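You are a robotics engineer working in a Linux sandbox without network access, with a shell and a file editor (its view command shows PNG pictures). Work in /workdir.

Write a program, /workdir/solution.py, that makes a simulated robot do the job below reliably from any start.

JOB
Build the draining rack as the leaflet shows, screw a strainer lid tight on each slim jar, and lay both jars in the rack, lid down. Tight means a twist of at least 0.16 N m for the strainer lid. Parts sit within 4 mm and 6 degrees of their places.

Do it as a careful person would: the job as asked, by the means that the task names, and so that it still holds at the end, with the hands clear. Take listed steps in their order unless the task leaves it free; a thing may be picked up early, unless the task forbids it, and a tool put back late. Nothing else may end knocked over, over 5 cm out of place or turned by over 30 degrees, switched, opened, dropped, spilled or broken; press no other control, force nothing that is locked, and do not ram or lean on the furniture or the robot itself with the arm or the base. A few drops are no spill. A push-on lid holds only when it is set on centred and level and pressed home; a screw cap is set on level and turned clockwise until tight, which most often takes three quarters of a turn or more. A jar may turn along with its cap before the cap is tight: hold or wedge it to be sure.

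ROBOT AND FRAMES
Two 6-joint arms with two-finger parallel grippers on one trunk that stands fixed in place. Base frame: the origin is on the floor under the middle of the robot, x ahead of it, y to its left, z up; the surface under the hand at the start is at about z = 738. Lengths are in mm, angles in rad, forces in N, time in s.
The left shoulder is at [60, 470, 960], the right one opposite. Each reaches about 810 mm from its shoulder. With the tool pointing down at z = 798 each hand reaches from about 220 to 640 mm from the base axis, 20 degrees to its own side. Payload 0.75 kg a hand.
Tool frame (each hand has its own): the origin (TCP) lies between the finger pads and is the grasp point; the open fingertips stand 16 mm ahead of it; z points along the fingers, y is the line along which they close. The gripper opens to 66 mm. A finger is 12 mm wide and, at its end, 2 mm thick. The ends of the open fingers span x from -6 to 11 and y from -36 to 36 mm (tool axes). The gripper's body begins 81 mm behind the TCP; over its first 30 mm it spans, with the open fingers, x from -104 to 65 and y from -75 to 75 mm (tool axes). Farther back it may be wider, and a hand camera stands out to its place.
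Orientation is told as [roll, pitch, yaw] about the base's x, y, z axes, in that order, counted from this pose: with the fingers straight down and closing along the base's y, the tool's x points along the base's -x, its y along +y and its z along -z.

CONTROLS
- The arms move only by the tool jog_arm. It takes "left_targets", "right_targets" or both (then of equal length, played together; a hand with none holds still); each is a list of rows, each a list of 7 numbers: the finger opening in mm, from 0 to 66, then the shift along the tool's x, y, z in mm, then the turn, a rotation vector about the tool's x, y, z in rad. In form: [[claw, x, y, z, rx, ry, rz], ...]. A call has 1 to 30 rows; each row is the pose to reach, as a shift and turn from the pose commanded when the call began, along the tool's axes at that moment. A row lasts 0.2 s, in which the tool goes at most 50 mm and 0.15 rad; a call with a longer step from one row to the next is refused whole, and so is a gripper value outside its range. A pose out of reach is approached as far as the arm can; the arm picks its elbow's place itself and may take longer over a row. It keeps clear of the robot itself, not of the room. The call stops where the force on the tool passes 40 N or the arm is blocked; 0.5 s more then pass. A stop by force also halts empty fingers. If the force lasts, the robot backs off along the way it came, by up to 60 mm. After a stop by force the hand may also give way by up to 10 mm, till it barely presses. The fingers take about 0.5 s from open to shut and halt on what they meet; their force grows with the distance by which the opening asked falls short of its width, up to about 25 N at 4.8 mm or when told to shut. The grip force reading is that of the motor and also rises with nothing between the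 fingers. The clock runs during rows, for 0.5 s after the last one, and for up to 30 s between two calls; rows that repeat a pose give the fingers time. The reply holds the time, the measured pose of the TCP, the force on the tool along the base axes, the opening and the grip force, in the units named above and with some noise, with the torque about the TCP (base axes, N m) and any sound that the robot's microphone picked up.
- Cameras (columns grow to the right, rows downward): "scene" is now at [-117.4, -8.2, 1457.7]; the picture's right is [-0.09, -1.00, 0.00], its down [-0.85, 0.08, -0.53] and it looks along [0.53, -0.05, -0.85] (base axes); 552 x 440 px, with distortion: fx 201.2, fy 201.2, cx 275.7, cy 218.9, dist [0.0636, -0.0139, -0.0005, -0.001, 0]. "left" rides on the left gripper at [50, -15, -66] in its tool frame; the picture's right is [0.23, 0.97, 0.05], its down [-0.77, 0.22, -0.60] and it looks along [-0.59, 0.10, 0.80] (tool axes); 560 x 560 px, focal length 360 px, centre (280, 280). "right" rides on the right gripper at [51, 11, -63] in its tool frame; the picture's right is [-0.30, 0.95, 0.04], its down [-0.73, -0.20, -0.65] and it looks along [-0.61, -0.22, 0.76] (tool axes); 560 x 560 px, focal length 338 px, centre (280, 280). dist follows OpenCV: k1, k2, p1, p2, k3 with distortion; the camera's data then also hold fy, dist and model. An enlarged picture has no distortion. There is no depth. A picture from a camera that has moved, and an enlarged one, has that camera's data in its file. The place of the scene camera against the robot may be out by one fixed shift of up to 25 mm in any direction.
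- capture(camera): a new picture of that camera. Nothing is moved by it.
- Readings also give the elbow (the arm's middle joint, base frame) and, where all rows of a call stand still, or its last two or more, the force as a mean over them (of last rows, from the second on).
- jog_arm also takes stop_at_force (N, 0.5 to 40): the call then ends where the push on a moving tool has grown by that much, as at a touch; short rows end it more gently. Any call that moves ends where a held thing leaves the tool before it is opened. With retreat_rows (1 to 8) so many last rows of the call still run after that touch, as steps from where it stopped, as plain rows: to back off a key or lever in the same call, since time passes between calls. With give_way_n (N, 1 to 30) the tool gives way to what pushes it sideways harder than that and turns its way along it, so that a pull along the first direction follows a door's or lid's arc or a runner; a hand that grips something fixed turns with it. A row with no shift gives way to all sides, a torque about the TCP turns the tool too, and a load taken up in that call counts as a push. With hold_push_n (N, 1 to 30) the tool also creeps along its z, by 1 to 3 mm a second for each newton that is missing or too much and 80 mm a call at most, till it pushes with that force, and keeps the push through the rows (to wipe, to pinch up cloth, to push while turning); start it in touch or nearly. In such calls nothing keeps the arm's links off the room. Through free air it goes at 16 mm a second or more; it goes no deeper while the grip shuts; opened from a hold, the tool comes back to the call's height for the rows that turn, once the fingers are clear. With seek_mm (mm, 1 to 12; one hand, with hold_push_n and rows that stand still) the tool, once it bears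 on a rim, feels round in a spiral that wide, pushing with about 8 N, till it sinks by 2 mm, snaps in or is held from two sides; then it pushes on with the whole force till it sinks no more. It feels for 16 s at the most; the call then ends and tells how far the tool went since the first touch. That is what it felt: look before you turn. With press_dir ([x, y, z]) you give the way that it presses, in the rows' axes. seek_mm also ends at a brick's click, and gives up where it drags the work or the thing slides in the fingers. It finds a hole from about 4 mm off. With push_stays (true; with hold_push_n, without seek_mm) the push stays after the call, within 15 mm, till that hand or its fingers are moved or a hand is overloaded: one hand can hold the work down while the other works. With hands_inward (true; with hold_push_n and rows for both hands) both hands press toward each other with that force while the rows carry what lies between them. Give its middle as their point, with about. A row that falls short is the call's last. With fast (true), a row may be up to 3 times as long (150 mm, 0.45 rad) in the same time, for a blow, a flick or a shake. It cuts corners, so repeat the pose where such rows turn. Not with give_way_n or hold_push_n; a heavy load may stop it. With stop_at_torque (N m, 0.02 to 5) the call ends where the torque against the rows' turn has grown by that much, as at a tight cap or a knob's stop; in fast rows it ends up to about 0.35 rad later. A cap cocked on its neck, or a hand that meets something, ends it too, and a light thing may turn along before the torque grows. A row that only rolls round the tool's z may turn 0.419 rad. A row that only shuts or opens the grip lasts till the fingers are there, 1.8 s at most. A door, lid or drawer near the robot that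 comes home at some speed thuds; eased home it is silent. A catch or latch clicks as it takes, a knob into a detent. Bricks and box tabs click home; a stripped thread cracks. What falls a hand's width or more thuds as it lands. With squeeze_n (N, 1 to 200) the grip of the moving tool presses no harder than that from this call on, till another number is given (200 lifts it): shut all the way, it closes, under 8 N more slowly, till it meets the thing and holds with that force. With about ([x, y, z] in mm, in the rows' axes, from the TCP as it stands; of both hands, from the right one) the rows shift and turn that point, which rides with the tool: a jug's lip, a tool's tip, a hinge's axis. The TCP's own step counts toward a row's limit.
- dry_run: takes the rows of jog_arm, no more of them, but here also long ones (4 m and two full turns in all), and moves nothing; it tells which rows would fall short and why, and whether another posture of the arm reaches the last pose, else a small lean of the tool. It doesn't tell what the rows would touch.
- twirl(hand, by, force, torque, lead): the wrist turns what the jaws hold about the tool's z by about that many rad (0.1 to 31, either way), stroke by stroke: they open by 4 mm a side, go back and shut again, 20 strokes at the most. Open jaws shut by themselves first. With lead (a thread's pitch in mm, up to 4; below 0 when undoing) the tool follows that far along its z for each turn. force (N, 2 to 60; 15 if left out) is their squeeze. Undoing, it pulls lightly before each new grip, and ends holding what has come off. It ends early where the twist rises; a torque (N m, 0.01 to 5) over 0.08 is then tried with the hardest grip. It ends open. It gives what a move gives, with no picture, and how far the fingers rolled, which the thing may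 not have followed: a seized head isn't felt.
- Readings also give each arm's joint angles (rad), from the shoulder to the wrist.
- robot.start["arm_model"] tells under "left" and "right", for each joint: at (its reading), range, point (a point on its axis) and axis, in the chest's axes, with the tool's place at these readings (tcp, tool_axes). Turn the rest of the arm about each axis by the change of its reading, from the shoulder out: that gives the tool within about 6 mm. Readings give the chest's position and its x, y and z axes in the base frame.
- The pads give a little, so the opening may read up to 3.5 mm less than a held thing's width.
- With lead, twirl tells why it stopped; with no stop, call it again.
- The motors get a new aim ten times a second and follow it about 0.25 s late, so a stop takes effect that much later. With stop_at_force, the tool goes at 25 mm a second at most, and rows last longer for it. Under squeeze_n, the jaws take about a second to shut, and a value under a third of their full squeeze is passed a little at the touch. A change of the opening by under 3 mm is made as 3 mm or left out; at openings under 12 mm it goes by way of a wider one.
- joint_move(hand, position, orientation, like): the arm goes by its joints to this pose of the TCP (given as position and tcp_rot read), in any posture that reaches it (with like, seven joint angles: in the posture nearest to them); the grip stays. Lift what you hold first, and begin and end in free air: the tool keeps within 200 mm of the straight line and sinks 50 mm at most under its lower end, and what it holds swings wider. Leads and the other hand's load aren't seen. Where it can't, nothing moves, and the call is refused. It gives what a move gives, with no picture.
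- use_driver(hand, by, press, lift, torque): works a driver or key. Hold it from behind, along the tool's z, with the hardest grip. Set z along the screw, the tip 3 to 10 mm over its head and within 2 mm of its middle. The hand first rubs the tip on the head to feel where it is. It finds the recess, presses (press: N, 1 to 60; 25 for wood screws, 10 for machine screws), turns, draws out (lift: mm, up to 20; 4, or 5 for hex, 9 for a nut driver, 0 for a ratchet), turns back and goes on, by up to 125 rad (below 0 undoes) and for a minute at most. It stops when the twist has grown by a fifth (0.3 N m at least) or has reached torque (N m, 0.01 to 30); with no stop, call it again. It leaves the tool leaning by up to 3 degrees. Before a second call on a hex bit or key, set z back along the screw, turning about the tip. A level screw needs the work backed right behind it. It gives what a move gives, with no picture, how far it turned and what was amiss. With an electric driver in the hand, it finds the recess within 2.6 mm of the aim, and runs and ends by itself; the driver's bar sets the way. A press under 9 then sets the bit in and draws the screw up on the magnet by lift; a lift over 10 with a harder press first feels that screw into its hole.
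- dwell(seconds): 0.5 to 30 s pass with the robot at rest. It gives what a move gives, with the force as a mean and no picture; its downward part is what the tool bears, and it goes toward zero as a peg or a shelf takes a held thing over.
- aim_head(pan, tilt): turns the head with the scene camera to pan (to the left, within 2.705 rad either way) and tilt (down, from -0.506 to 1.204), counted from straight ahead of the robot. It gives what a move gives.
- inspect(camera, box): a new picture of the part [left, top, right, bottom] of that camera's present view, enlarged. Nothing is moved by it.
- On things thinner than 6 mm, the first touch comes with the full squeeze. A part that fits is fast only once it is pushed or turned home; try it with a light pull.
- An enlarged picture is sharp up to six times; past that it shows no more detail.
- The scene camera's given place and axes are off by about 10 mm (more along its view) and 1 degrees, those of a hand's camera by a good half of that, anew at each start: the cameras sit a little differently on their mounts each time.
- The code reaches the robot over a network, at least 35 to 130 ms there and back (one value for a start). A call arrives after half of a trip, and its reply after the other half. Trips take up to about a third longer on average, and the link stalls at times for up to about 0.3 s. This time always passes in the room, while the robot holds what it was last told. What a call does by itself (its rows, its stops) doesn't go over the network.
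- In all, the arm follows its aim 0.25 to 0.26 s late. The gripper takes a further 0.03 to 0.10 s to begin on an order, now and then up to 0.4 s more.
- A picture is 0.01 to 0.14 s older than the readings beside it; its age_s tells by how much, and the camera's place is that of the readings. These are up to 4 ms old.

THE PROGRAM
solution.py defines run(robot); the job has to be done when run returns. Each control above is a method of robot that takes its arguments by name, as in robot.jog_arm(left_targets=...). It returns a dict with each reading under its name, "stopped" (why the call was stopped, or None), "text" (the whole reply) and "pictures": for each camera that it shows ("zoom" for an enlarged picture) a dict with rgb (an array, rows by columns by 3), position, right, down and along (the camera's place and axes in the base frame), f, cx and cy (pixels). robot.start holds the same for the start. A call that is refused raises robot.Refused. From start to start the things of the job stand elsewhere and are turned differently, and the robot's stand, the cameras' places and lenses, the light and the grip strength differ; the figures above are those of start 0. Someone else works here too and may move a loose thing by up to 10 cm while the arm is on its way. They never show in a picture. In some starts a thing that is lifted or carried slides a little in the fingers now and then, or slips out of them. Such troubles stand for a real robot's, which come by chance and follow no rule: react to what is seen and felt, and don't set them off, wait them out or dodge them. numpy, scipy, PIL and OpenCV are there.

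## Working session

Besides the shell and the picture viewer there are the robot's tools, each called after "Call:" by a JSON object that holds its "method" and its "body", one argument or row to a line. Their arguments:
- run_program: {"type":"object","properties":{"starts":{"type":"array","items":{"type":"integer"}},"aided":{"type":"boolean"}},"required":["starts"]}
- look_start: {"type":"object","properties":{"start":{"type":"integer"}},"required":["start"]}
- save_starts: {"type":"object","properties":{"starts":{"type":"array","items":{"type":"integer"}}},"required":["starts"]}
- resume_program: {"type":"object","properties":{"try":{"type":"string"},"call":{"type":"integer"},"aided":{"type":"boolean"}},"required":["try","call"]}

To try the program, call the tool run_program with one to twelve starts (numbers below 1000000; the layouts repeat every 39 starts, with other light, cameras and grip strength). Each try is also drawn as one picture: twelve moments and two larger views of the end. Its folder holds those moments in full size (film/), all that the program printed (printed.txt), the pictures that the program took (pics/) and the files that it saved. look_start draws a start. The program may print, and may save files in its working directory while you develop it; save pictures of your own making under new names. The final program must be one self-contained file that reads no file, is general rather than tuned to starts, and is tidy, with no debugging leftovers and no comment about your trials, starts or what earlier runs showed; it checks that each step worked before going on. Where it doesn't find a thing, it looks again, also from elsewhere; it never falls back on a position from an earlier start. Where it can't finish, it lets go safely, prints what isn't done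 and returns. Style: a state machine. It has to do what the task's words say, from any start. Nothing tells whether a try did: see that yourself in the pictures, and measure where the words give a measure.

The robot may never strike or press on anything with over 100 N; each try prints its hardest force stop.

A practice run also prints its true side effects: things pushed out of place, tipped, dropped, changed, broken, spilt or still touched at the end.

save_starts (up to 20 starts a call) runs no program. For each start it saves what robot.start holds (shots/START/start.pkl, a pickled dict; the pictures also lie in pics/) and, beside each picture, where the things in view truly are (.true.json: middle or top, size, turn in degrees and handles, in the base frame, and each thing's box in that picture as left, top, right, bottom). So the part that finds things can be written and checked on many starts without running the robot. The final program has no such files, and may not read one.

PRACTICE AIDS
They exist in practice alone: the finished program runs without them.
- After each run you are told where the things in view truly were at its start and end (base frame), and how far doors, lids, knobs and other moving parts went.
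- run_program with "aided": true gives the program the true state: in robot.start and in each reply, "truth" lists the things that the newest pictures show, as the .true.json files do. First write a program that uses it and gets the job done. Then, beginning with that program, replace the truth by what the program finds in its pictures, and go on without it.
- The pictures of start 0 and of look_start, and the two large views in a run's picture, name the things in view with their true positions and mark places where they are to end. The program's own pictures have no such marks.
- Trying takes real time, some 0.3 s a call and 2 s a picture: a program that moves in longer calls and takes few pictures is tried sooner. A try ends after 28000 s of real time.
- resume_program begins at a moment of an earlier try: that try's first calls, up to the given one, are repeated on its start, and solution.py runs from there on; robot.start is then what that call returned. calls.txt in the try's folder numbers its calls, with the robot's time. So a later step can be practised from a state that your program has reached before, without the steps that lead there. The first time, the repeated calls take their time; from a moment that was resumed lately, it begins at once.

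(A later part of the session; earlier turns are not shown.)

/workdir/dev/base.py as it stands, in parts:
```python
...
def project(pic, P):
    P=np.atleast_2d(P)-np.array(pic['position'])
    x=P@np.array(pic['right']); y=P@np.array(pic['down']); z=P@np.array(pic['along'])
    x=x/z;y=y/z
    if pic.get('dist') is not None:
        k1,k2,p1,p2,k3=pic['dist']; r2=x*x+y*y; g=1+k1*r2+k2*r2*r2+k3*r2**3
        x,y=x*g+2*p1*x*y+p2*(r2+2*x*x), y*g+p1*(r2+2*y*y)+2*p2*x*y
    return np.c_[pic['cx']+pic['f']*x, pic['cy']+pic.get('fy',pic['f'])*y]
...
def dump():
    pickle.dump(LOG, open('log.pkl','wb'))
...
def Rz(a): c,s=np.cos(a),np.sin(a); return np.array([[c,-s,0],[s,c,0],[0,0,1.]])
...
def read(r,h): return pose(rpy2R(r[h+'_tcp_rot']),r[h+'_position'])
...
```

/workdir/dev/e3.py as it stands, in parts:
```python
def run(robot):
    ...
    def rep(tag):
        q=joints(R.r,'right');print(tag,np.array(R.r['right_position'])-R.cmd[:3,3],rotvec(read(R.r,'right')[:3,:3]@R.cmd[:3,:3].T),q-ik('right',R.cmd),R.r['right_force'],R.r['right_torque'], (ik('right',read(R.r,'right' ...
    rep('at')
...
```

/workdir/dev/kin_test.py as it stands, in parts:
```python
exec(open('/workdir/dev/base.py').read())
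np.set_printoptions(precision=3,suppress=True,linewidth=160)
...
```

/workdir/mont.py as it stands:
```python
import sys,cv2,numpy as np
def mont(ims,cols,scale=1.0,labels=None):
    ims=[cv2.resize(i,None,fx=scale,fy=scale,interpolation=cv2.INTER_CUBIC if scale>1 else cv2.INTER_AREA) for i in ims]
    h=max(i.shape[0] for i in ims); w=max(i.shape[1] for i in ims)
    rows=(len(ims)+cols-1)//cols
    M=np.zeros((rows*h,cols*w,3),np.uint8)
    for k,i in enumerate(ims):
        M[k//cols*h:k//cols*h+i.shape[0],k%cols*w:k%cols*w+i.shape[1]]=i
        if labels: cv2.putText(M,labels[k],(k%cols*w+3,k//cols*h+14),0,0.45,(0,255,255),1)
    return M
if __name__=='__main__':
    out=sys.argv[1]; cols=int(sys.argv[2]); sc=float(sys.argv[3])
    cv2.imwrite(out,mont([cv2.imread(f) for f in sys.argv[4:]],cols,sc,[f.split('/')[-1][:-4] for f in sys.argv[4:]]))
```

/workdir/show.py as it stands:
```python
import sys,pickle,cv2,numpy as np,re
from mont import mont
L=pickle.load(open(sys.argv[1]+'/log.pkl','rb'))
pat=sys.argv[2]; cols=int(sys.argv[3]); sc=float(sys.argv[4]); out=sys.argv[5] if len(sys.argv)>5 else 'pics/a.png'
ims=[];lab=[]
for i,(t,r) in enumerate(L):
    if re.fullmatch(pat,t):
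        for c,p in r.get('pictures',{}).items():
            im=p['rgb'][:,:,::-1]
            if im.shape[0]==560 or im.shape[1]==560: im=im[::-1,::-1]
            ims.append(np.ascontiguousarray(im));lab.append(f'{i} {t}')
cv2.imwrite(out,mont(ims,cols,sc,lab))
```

View /workdir/pics/b.png

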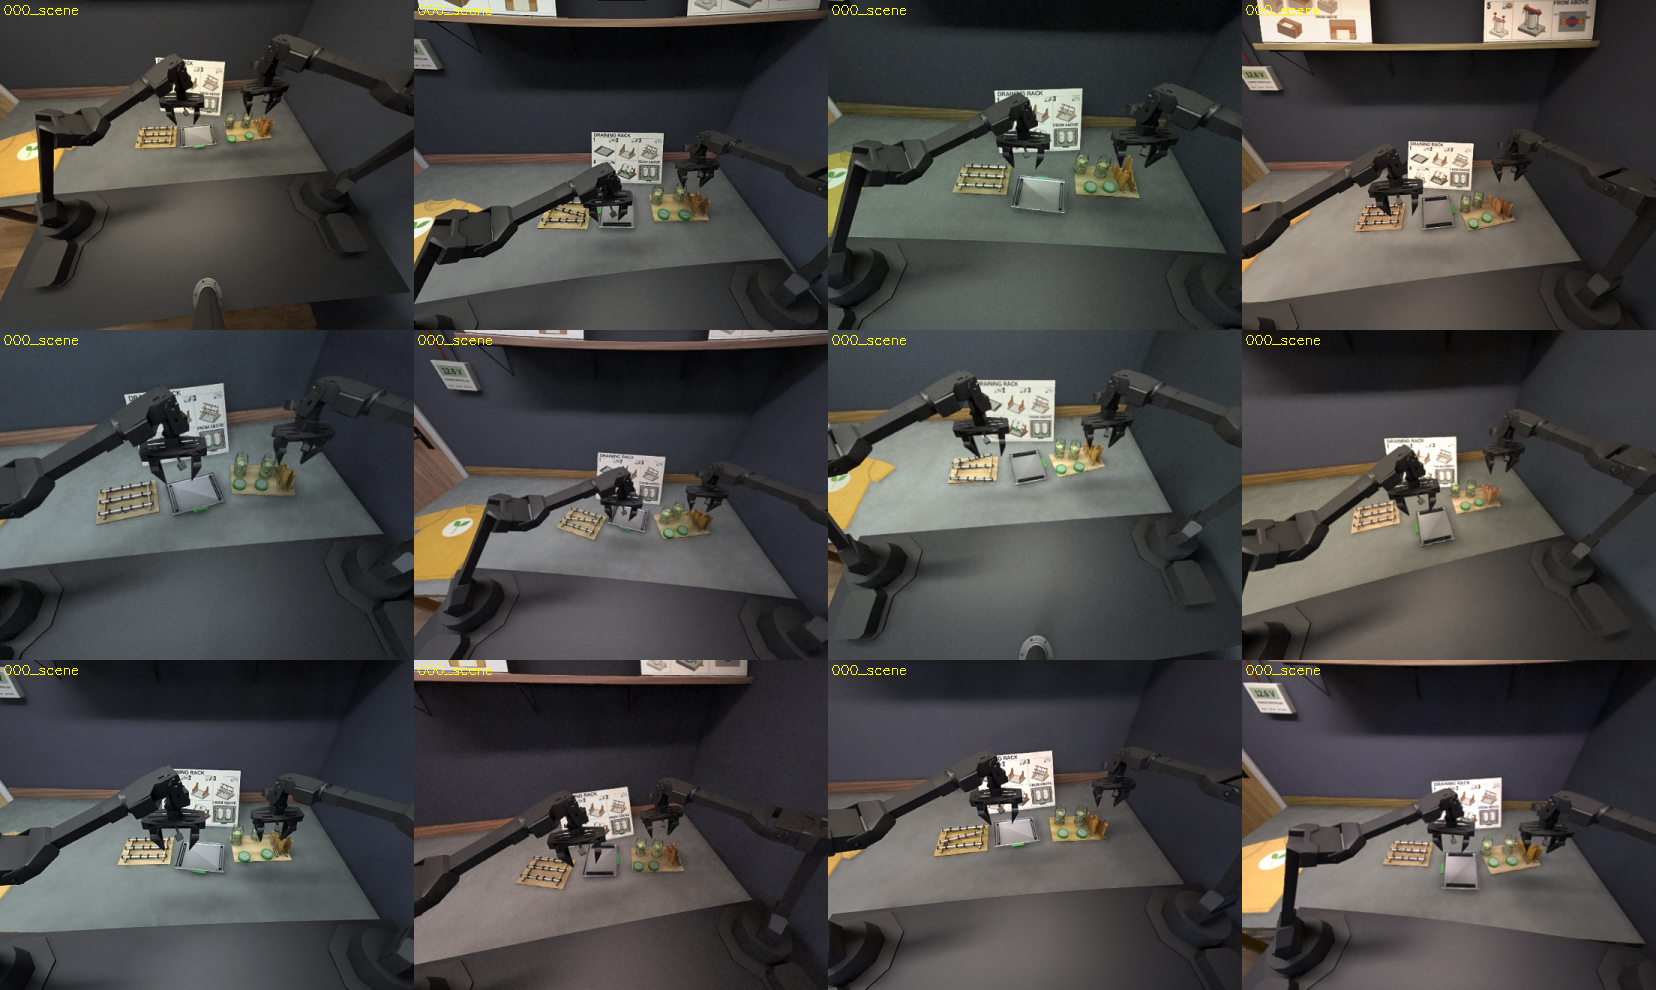

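```bash
cd /workdir; python3 show.py runs/006_start7 '(grip.*|edge)' 3 0.95; python3 show.py runs/006_start4 '(edge|sbase)' 3 0.8 pics/b.png
```

```text
(no output)
```

View /workdir/pics/a.png

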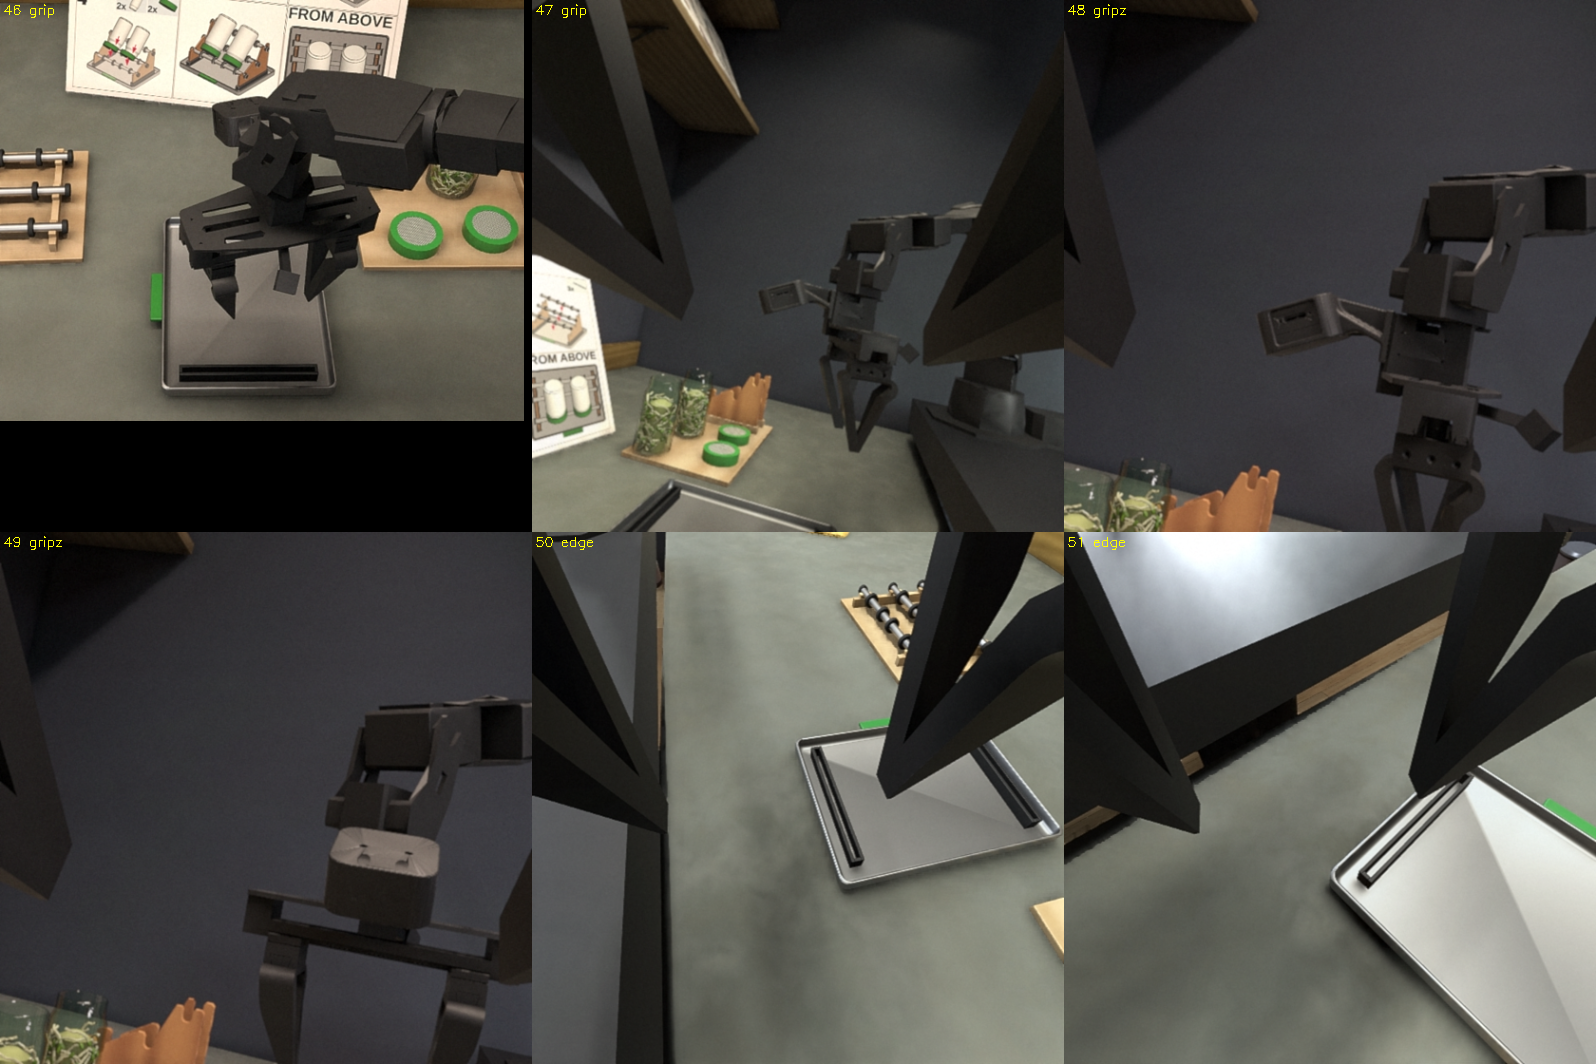

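View /workdir/pics/b.png

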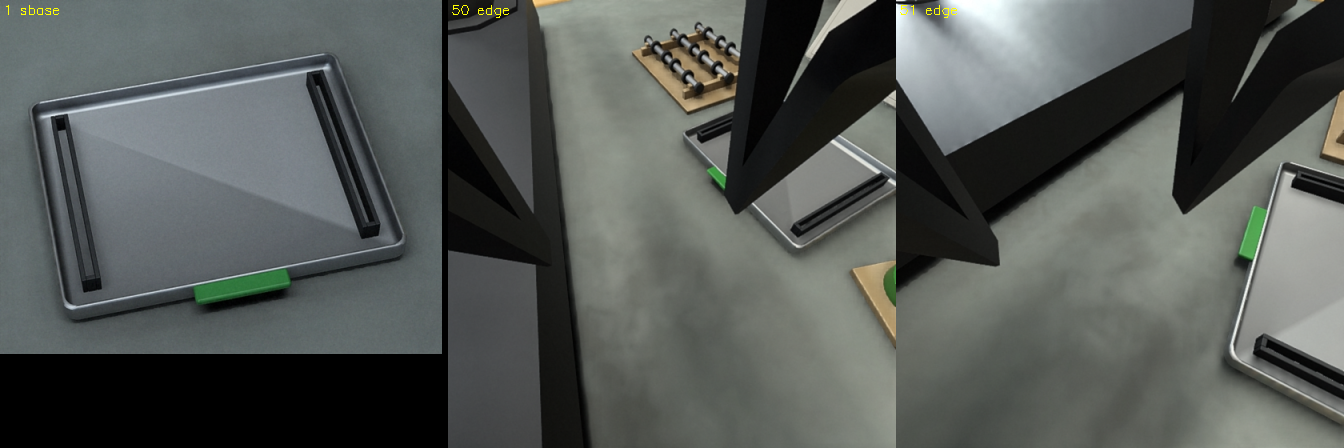

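```bash
cd /workdir; cat > dev/rect.py <<'E'
exec(open('/workdir/dev/base.py').read())
import sys; sys.path.insert(0,'/workdir')
from mont import mont
def load(run): return pickle.load(open(f'/workdir/runs/{run}/log.pkl','rb'))
def rectify(pic,o,ex,ey,xr,yr,s=4,grid=10):
    xs=np.arange(xr[0],xr[1],1/s);ys=np.arange(yr[1],yr[0],-1/s)
    X,Y=np.meshgrid(xs,ys);P=np.array(o)+X.reshape(-1,1)*np.array(ex)+Y.reshape(-1,1)*np.array(ey)
    uv=(project(pic,P)-0.5).reshape(*X.shape,2).astype(np.float32)
    im=cv2.remap(np.ascontiguousarray(pic['rgb'][:,:,::-1]),uv[...,0],uv[...,1],cv2.INTER_CUBIC)
    im=(255*(im/255.)**0.7).astype(np.uint8)
    for x in range(int(np.ceil(xr[0]/grid))*grid,xr[1],grid):
        u=int((x-xr[0])*s);cv2.putText(im,str(x),(u-8,10),0,0.3,(0,255,255))
        for y in range(int(np.ceil(yr[0]/grid))*grid,yr[1],grid):
            v=int((yr[1]-y)*s);cv2.circle(im,(u,v),1,(255,255,0),-1);cv2.putText(im,str(y),(0,v+3),0,0.3,(0,255,255))
    return im
E
cat > /tmp/t.py <<'E'
exec(open('/workdir/dev/rect.py').read())
L=load('006_start4');p=L[1][1]['pictures']['zoom'];A=Rz(np.radians(-77))
a=rectify(p,[450,-3,768],A[:,0],A[:,1],(-135,135),(-115,115),4)
cv2.imwrite('/workdir/pics/a.png',a)
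E
python3 /tmp/t.py
```

```text
(no output)
```

View /workdir/pics/a.png

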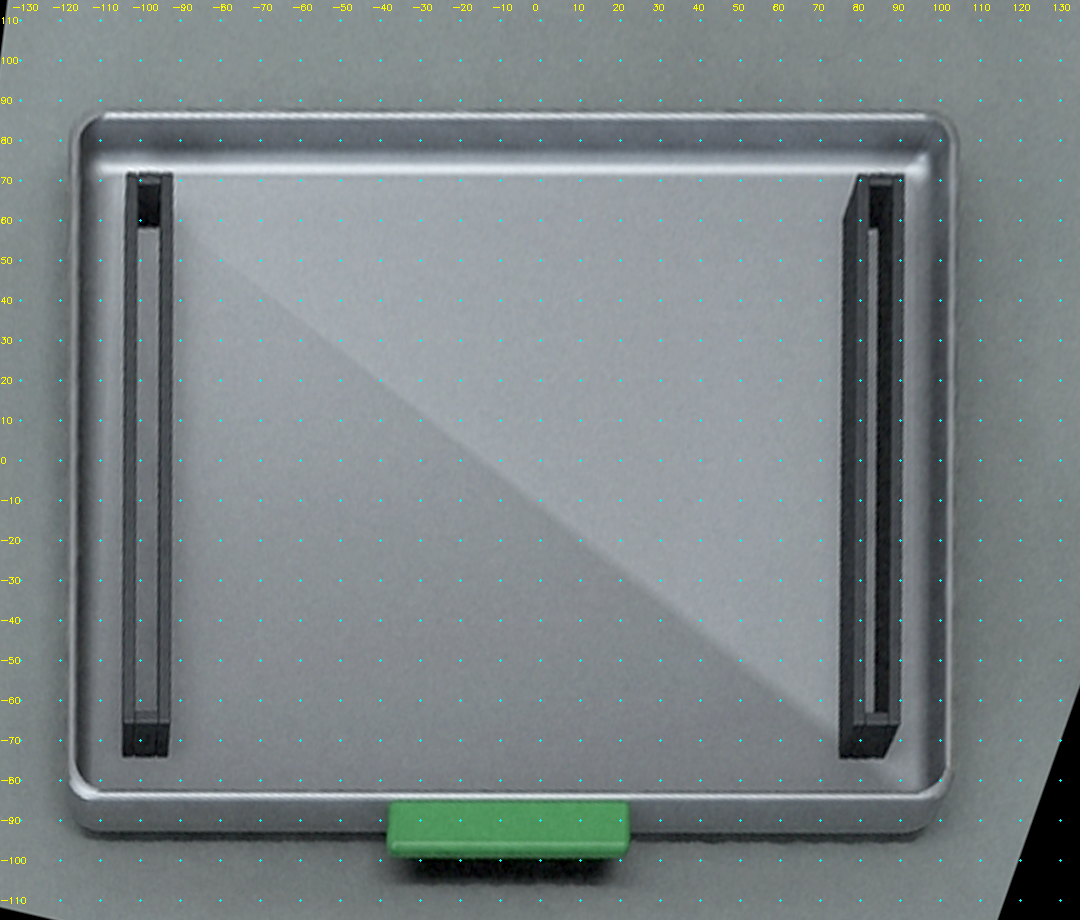

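```bash
mkdir -p /workdir/src; cd /workdir; cat > src/10_geometry.py <<'E'
import cv2
import numpy as np
from scipy.spatial import ConvexHull
from scipy.spatial.transform import Rotation

# ---------------------------------------------------------------- geometry

EX, EY, EZ = np.eye(3)
DOWN = np.diag([-1.0, 1.0, -1.0])
DEG = np.pi / 180


def rot_x(a):
    c, s = np.cos(a), np.sin(a)
    return np.array([[1.0, 0, 0], [0, c, -s], [0, s, c]])


def rot_y(a):
    c, s = np.cos(a), np.sin(a)
    return np.array([[c, 0, s], [0, 1.0, 0], [-s, 0, c]])


def rot_z(a):
    c, s = np.cos(a), np.sin(a)
    return np.array([[c, -s, 0], [s, c, 0], [0, 0, 1.0]])


def turn(vector):
    return cv2.Rodrigues(np.array(vector, float))[0]


def turn_vector(R):
    return Rotation.from_matrix(R).as_rotvec()


def norm(v):
    return float(np.linalg.norm(v))


def unit(v):
    return np.asarray(v, float) / max(norm(v), 1e-9)


def wrap(angle):
    return (angle + np.pi) % (2 * np.pi) - np.pi


def heading(v):
    return float(np.arctan2(v[1], v[0]))


def angle_between(a, b):
    return float(np.arccos(np.clip(unit(a) @ unit(b), -1, 1)))


def pose(R=np.eye(3), p=(0, 0, 0)):
    T = np.eye(4)
    T[:3, :3], T[:3, 3] = R, p
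    return T


def shift(x=0.0, y=0.0, z=0.0):
    return pose(p=(x, y, z))


def inverse(T):
    return pose(T[:3, :3].T, -T[:3, :3].T @ T[:3, 3])


def apply(T, points):
    return np.asarray(points, float) @ T[:3, :3].T + T[:3, 3]


def from_twist(t):
    return pose(turn(t[3:]), t[:3])


def to_twist(T):
    return np.r_[T[:3, 3], turn_vector(T[:3, :3])]


def blend(A, B, share):
    return A @ from_twist(to_twist(inverse(A) @ B) * share)


def frame(origin, z, y):
    """The pose with this z axis whose y axis is nearest to the given one."""
    z = unit(z)
    y = unit(y - z * (np.asarray(y) @ z))
    return pose(np.c_[np.cross(y, z), y, z], origin)


E
cat > src/30_vision.py <<'E'
# ---------------------------------------------------------------- pictures and outlines

class View:
    """One undistorted picture with the feature maps in which outlines are sought."""

    def __init__(self, picture):
        self.rgb = picture['rgb'].astype(np.float32)
        self.f = float(picture['f'])
        self.centre = np.array([picture['cx'], picture['cy']], float) - 0.5
        self.size = np.array(self.rgb.shape[1::-1])
        u, _, vt = np.linalg.svd(np.c_[picture['right'], picture['down'], picture['along']])
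        self.told = pose(u @ vt, picture['position'])
        self.maps = {}

    def pixels(self, points):
        return points[..., :2] / np.maximum(points[..., 2:], 1.0) * self.f + self.centre

    def rays(self, pixels):
        xy = (np.asarray(pixels, float) - self.centre) / self.f
        return np.concatenate([xy, np.ones(xy.shape[:-1] + (1,))], axis=-1)

    def inside(self, pixels, margin=3):
        return ((pixels >= margin) & (pixels <= self.size - 1 - margin)).all(axis=-1)

    def feature(self, look, blur):
        """A map that is high on things of this look, whatever the light's colour and strength."""
        if (look, blur) not in self.maps:
            smooth = cv2.GaussianBlur(self.rgb, (0, 0), blur)
            if look == 'dark':
                value = -1.6 * np.log(smooth.mean(axis=2) + 45)
            else:
                value = np.log(smooth + 10) @ np.array(COLOUR_AXES[look], np.float32)
            self.maps[look, blur] = value.astype(np.float32)
        return self.maps[look, blur]

    def sample(self, look, blur, pixels):
        flat = pixels.reshape(-1, pixels.shape[-2], 2).astype(np.float32)
        values = cv2.remap(self.feature(look, blur), flat, None, cv2.INTER_LINEAR, borderMode=cv2.BORDER_REPLICATE)
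        return values.reshape(pixels.shape[:-1])

    def contrast(self, looks, pixels, normals, blur):
        """How much each edge stands out inward of its normal; pixels is (edges, trials, 2)."""
        result = np.zeros(pixels.shape[:2], np.float32)
        for look in set(looks):
            rows = looks == look
            step = normals[rows] * (0.6 + blur)
            result[rows] = self.sample(look, blur, pixels[rows] - step) - self.sample(look, blur, pixels[rows] + step)
        return result


def first_hits(solid, T, rays):
    """Depths at which rays from the camera enter a solid that has the pose T in the camera's frame."""
    depth = np.full(len(rays), np.inf)
    centre = apply(T, solid.centre)
    near = np.flatnonzero(centre @ centre - (rays @ centre) ** 2 / (rays ** 2).sum(axis=1) < solid.radius ** 2)
    if len(near):
        normals = solid.planes[:, :3] @ T[:3, :3].T
        slope = rays[near] @ normals.T
        reach = (normals @ T[:3, 3] - solid.planes[:, 3]) / np.where(np.abs(slope) < 1e-9, 1e-9, slope)
        enter = np.where(slope <= -1e-9, reach, 0).max(axis=1)
        leave = np.where(slope > -1e-9, reach, np.inf).min(axis=1)
        depth[near] = np.where(enter < leave, enter, np.inf)
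    return depth


class Outline:
    """Points on the visible silhouette of a shape that has the pose T in the camera's frame."""

    def __init__(self, view, shape, T, others=(), spacing=4.0):
        points, normals, looks = [np.zeros((0, 3))], [np.zeros((0, 2))], []
        for solid in shape:
            seen = apply(T, solid.corners)
            if solid.look is None or seen[:, 2].min() < 5:
                continue
            flat = view.pixels(seen)
            ring = cv2.convexHull(flat.astype(np.float32), returnPoints=False).ravel()
            after = np.roll(ring, -1)
            steps = flat[after] - flat[ring]
            lengths = np.maximum(np.linalg.norm(steps, axis=1), 1e-6)
            ends = np.cumsum(lengths)
            along = np.arange(spacing / 2, ends[-1], spacing)
            edge = np.searchsorted(ends, along)
            share = 1 - (ends[edge] - along) / lengths[edge]
            z0, z1 = seen[ring[edge], 2], seen[after[edge], 2]
            share = (share * z0 / (share * z0 + (1 - share) * z1))[:, None]
            points.append(solid.corners[ring[edge]] * (1 - share) + solid.corners[after[edge]] * share)
            normals.append(steps[edge][:, ::-1] * [1, -1] / lengths[edge, None])
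            looks += [solid.look] * len(edge)
        points, normals, looks = np.vstack(points), np.vstack(normals), np.array(looks, str)
        seen = apply(T, points)
        pixels = view.pixels(seen)
        keep = view.inside(pixels)
        points, normals, looks, seen, pixels = points[keep], normals[keep], looks[keep], seen[keep], pixels[keep]
        rays = view.rays(pixels + normals * np.maximum(1.5, 0.5 * view.f / seen[:, 2:]))
        keep = np.ones(len(points), bool)
        for solids, place in [(shape, T), *others]:
            for solid in solids:
                left = np.flatnonzero(keep)
                depth = first_hits(solid, place, rays[left])
                keep[left] = (depth > seen[left, 2]) & ~(np.isfinite(depth) & (looks[left] == solid.tone))
        self.points, self.normals, self.looks, self.pixels = points[keep], normals[keep], looks[keep], pixels[keep]

    def __len__(self):
        return len(self.points)

    def best_shift(self, view, reach, twist=0.0, swell=0.0):
        """The pixels of the outline after the shift, turn and scaling that suit the picture best."""
        blur = 1.0 if reach < 10 else 2.0 if reach < 50 else 3.0
        grid = np.arange(-(reach // (1.3 * blur)), reach // (1.3 * blur) + 1) * 1.3 * blur
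        shifts = np.stack(np.meshgrid(grid, grid), axis=-1).reshape(-1, 2)
        shifts = shifts[np.linalg.norm(shifts, axis=1) <= reach]
        middle = self.pixels.mean(axis=0)
        arms = self.pixels - middle
        notch = 2.5 * blur / max(np.linalg.norm(arms, axis=1).max(), 1.0)
        few = slice(None, None, max(1, len(self) // 120))
        best = (-np.inf, self.pixels)
        for angle in np.arange(-round(twist / notch), round(twist / notch) + 1) * notch:
            for scale in 1 + np.arange(-round(swell / notch), round(swell / notch) + 1) * notch:
                spin = rot_z(angle)[:2, :2].T
                moved = middle + scale * arms @ spin
                contrast = view.contrast(self.looks[few], moved[few, None] + shifts, (self.normals[few] @ spin)[:, None], blur)
                score = np.clip(contrast, -0.05, FULL_CONTRAST).mean(axis=0)
                score *= 1 - 0.15 * (shifts ** 2).sum(axis=1) / reach ** 2
                if score.max() > best[0]:
                    best = (score.max(), moved + shifts[score.argmax()])
        return best[1]

    def nearest_edges(self, view, reach):
        """For each point the pixel of the best edge along its normal, and how much it can be trusted."""
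        offsets = np.arange(-np.ceil(reach) - 1, np.ceil(reach) + 2)
        normals = self.normals[:, None]
        line = self.pixels[:, None] + offsets[:, None] * normals
        contrast = sum(view.contrast(self.looks, line + k * normals[..., ::-1] * [1, -1], normals, 0.8)
                       for k in (-1.3, 0, 1.3)) / 3
        inner = contrast[:, 1:-1]
        peaks = np.where((inner >= contrast[:, :-2]) & (inner > contrast[:, 2:]), np.maximum(inner, 0), 0)
        at = (peaks * np.exp(-0.5 * (offsets[1:-1] / reach) ** 2)).argmax(axis=1)
        rows = np.arange(len(at))
        before, top, after = contrast[rows, at], contrast[rows, at + 1], contrast[rows, at + 2]
        fine = np.clip(0.5 * (before - after) / np.minimum(before - 2 * top + after, -1e-6), -0.5, 0.5)
        trust = np.clip((peaks[rows, at] - 0.05) / 0.15, 0, 1)
        return self.pixels + (offsets[at + 1] + fine)[:, None] * self.normals, trust


def edge_errors(view, T, points, normals, targets):
    """Pixel distances of points from their edges, and their slopes by a twist of T in its own frame."""
    seen = apply(T, points)
    errors = ((view.pixels(seen) - targets) * normals).sum(axis=1)
    z = seen[:, 2:]
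    pull = view.f / z * np.c_[normals, -(normals * seen[:, :2] / z).sum(axis=1)] @ T[:3, :3]
    return errors, np.c_[pull, np.cross(points, pull)]


E
cat > dev/shapes0.py <<'E'
class Solid:
    def __init__(self, corners, look=None, tone=None):
        self.corners = np.asarray(corners, float)
        self.planes = np.unique(np.round(ConvexHull(self.corners).equations, 5), axis=0)
        self.centre = (self.corners.min(axis=0) + self.corners.max(axis=0)) / 2
        self.radius = np.linalg.norm(self.corners - self.centre, axis=1).max()
        self.look, self.tone = look, tone or look
def box(xs, ys, zs, look=None, tone=None):
    return Solid([(x, y, z) for x in xs for y in ys for z in zs], look, tone)
COLOUR_AXES={'green':(-0.6,1,-0.4),'orange':(1.2,-0.4,-0.8)}
FULL_CONTRAST=0.35
def base_shape(p):
    sx,w,l,z0,tw,ty0,ty1,tz0,tz1,wi,cy=p
    S=[]
    for c in (-sx,sx):
        S+=[box((c-w,c-wi),(-l,l),(z0,20),'dark'),box((c+wi,c+w),(-l,l),(z0,20),'dark'),box((c-w,c+w),(-l,-l+3),(z0,20),'dark'),box((c-w,c+w),(l-3,l),(z0,20),'dark')]
    S+=[box((-tw,tw),(ty0,ty1),(tz0,tz1),'green')]
    S+=[box((-110,-107),(-85+cy,85+cy),(0,16)),box((107,110),(-85+cy,85+cy),(0,16)),box((-110,110),(-85+cy,-82+cy),(0,16)),box((-110,110),(82+cy,85+cy),(0,16))]
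    return S
BP=np.array([91.5,6,69,6,30,-97,-85,12,16,3,0.])
def fit(view,shape,T,others=(),reach=45,twist=0.1,swell=0.06,prior=1e-4):
    o=Outline(view,shape,T,others)
    if len(o)<20: return T,0,None
    def solve(T,P,N,U,w,s):
        for it in range(4):
            e,J=edge_errors(view,T,P,N,U);ww=w/(1+(e/s)**2)**2
            d=-np.linalg.solve((J.T*ww)@J+np.diag([1,1,1,1e4,1e4,1e4])*prior,(J.T*ww)@e);T=T@from_twist(d)
        return T,e,ww
    if reach:
        U=o.best_shift(view,reach,twist,swell);T,e,w=solve(T,o.points,o.normals,U,np.ones(len(o)),1000)
    for r in (6,4,3,2,2):
        o=Outline(view,shape,T,others)
        if len(o)<20: return T,0,None
        U,w0=o.nearest_edges(view,r);T,e,w=solve(T,o.points,o.normals,U,w0,r/2)
    return T,(w0*(abs(e)<1)).mean(),(o,U,w)
def draw(view,o,w=None,s=2,im=None):
    if im is None: im=cv2.resize((255*(view.rgb[:,:,::-1]/255)**0.7).astype(np.uint8),None,fx=s,fy=s,interpolation=cv2.INTER_CUBIC)
    for i,u in enumerate(o.pixels):
        cv2.circle(im,tuple(int(round(x*16)) for x in (u+.5)*s-.5),14,(0,255,255) if w is None or w[i]>.4 else (0,0,255),-1,cv2.LINE_AA,4)
    return im
def fingers(op,m=0):
    return [Solid([(x,s*(op/2+y),z) for z,xs,ys in [(16+m,(-6-m,11+m),(-m,3+m)),(-45,(-26-m,26+m),(-m,24+m)),(-81,(-22,22),(-m,26+m))] for x in xs for y in ys],None,'dark') for s in (1,-1)]
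E
cat > dev/off.py <<'E'
exec(open('/workdir/dev/rect.py').read())
for f in ['src/10_geometry.py','src/30_vision.py','dev/shapes0.py']: exec(open('/workdir/'+f).read())
E
cat > dev/cal1.py <<'E'
exec(open('/workdir/dev/off.py').read())
out={};ims=[]
for run in ['006_start2','006_start4','006_start7']:
    L=load(run);b=[t for t in L[0][1]['truth'] if t['name']=='rack base'][0]
    B=pose(rot_z(b['yaw']*DEG),b['centre'])@shift(0,6,-10);S=base_shape(BP);out[run]=[B]
    t0=time.time()
    for i,(t,r) in enumerate(L):
        if not (t.startswith('cal') or t=='sbase'): continue
        v=View(list(r['pictures'].values())[0]);C=inverse(v.told);oth=[]
        if t!='sbase': oth=[(fingers(66,4),C@read(r['state'],t[4:]))]
        T,q,x=fit(v,S,C@B,oth)
        D=to_twist(inverse(v.told)@B@inverse(T))
        if run=='006_start2':print(i,t,round(q,2),len(x[0]) if x else 0,D[:3],D[3:]/DEG)
        out[run].append((i,T,q,len(x[0]) if x else 0))
        if x and i in (1,5,30): ims.append(draw(v,x[0],x[2],1))
    print(time.time()-t0)
pickle.dump(out,open('/tmp/cal.pkl','wb'))
cv2.imwrite('/workdir/pics/a.png',mont(ims,3,0.9))
E
python3 dev/cal1.py
```

```text
1 sbase 0.69 511 [-11.373 -54.586 -37.494] [-3.687  0.614 -1.69 ]
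2 cal_left 0.76 272 [ 1.847  5.275 -7.427] [ 2.367 -0.59  -0.229]
3 cal_left 0.83 260 [-3.461 15.329 -5.69 ] [ 2.503 -2.077  0.109]
4 cal_left 0.78 236 [ 1.949  7.565 -5.858] [ 2.88  -1.25   0.206]
5 cal_left 0.77 305 [ 5.973  1.27  -7.428] [ 0.709 -3.117 -1.356]
6 cal_left 0.71 312 [33.597  0.929 -4.868] [ 1.418 -6.366 -3.752]
7 cal_left 0.73 179 [ 0.897  7.347 -9.911] [ 1.655  0.728 -0.109]
8 cal_left 0.75 255 [ 0.078  7.575 -8.236] [2.065 0.304 0.117]
9 cal_left 0.7 231 [19.338 19.674 -3.756] [ 2.13  -5.013 -3.012]
10 cal_left 0.65 183 [7.214 3.757 4.988] [ 2.385 -0.157  0.464]
11 cal_left 0.72 173 [ 1.374 11.82  -7.664] [ 0.205 -1.227 -0.931]
12 cal_left 0.67 289 [16.484  1.973  0.741] [ 2.267 -1.431 -3.515]
13 cal_left 0.59 155 [12.433  7.82  -6.456] [-0.996 -2.033 -2.317]
14 cal_left 0.57 321 [21.342 14.673 16.24 ] [ 4.389 -5.21  -0.537]
15 cal_left 0.52 129 [ -3.599  13.38  -10.13 ] [-0.692 -0.678 -1.418]
16 cal_left 0.7 222 [ 5.662  5.103 -6.673] [-0.203 -3.623 -0.813]
17 cal_left 0.56 140 [ 29.438 -29.778  -9.163] [-8.16  -8.259 -1.737]
18 cal_left 0.52 249 [-37.024  37.63  -28.929] [4.756 1.889 4.762]
19 cal_left 0.6 261 [28.003  5.61   3.841] [ 3.248 -2.523 -5.424]
20 cal_left 0.75 276 [-6.321 17.705 -4.11 ] [ 3.319 -1.717  0.874]
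21 cal_left 0.45 282 [-12.788  27.202  -3.851] [ 3.822  1.636 -0.658]
22 cal_left 0.69 212 [22.369 15.036 -5.873] [ 0.972 -5.697 -3.012]
23 cal_left 0.71 254 [-5.046  4.768 -8.553] [ 2.048 -0.159  1.58 ]
24 cal_right 0.83 212 [2.025 4.748 8.767] [ 3.216  2.137 -0.645]
25 cal_right 0.51 252 [10.297 26.857  8.068] [ 6.303 -2.701 -2.752]
26 cal_right 0.88 291 [ 1.719  0.33  -0.395] [2.079 2.028 1.062]
27 cal_right 0.78 279 [-27.59    4.932  -1.091] [3.43  3.937 2.522]
28 cal_right 0.79 191 [1.658 1.604 8.878] [-2.78  -0.867 -2.139]
29 cal_right 0.43 272 [15.107 21.418  1.387] [ 5.407 -3.543 -3.688]
30 cal_right 0.48 250 [34.31  -3.847  4.698] [-3.545 -5.815 -6.91 ]
31 cal_right 0.72 296 [ 1.124  0.885 -1.582] [2.156 2.117 1.689]
32 cal_right 0.75 273 [ 8.423 18.43   4.264] [ 0.528 -2.299 -4.877]
33 cal_right 0.74 221 [-7.528  3.96   2.537] [1.638 3.915 2.036]
34 cal_right 0.8 281 [27.621 44.908 -1.507] [10.38  -2.559 -5.656]
35 cal_right 0.76 258 [-0.589  1.09   0.586] [2.062 2.549 0.854]
36 cal_right 0.5 234 [-6.738 18.891  3.558] [5.836 2.069 1.24 ]
37 cal_right 0.65 196 [0.467 8.38  6.666] [ 1.316 -1.845 -4.698]
38 cal_right 0.67 242 [-2.77   3.307  0.055] [2.713 2.229 1.296]
39 cal_right 0.73 277 [  1.387  -4.644 -11.329] [-2.65  -1.493 -4.058]
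40 cal_right 0.65 191 [-7.969  7.116  7.824] [3.698 3.431 1.155]
41 cal_right 0.66 293 [-9.272  3.373  2.557] [-1.627 -0.559 -0.976]
42 cal_right 0.72 201 [-24.35   15.206   2.743] [5.584 3.422 2.135]
43 cal_right 0.81 245 [-0.484 -9.366 -5.977] [-0.047  2.027  0.847]
44 cal_right 0.5 251 [ 1.302 16.949 -0.722] [5.094 1.409 1.361]
45 cal_right 0.47 313 [-19.374  -4.057  -5.09 ] [-1.659  1.545 -2.27 ]
14.401279926300049
12.4090576171875
12.333353519439697
```

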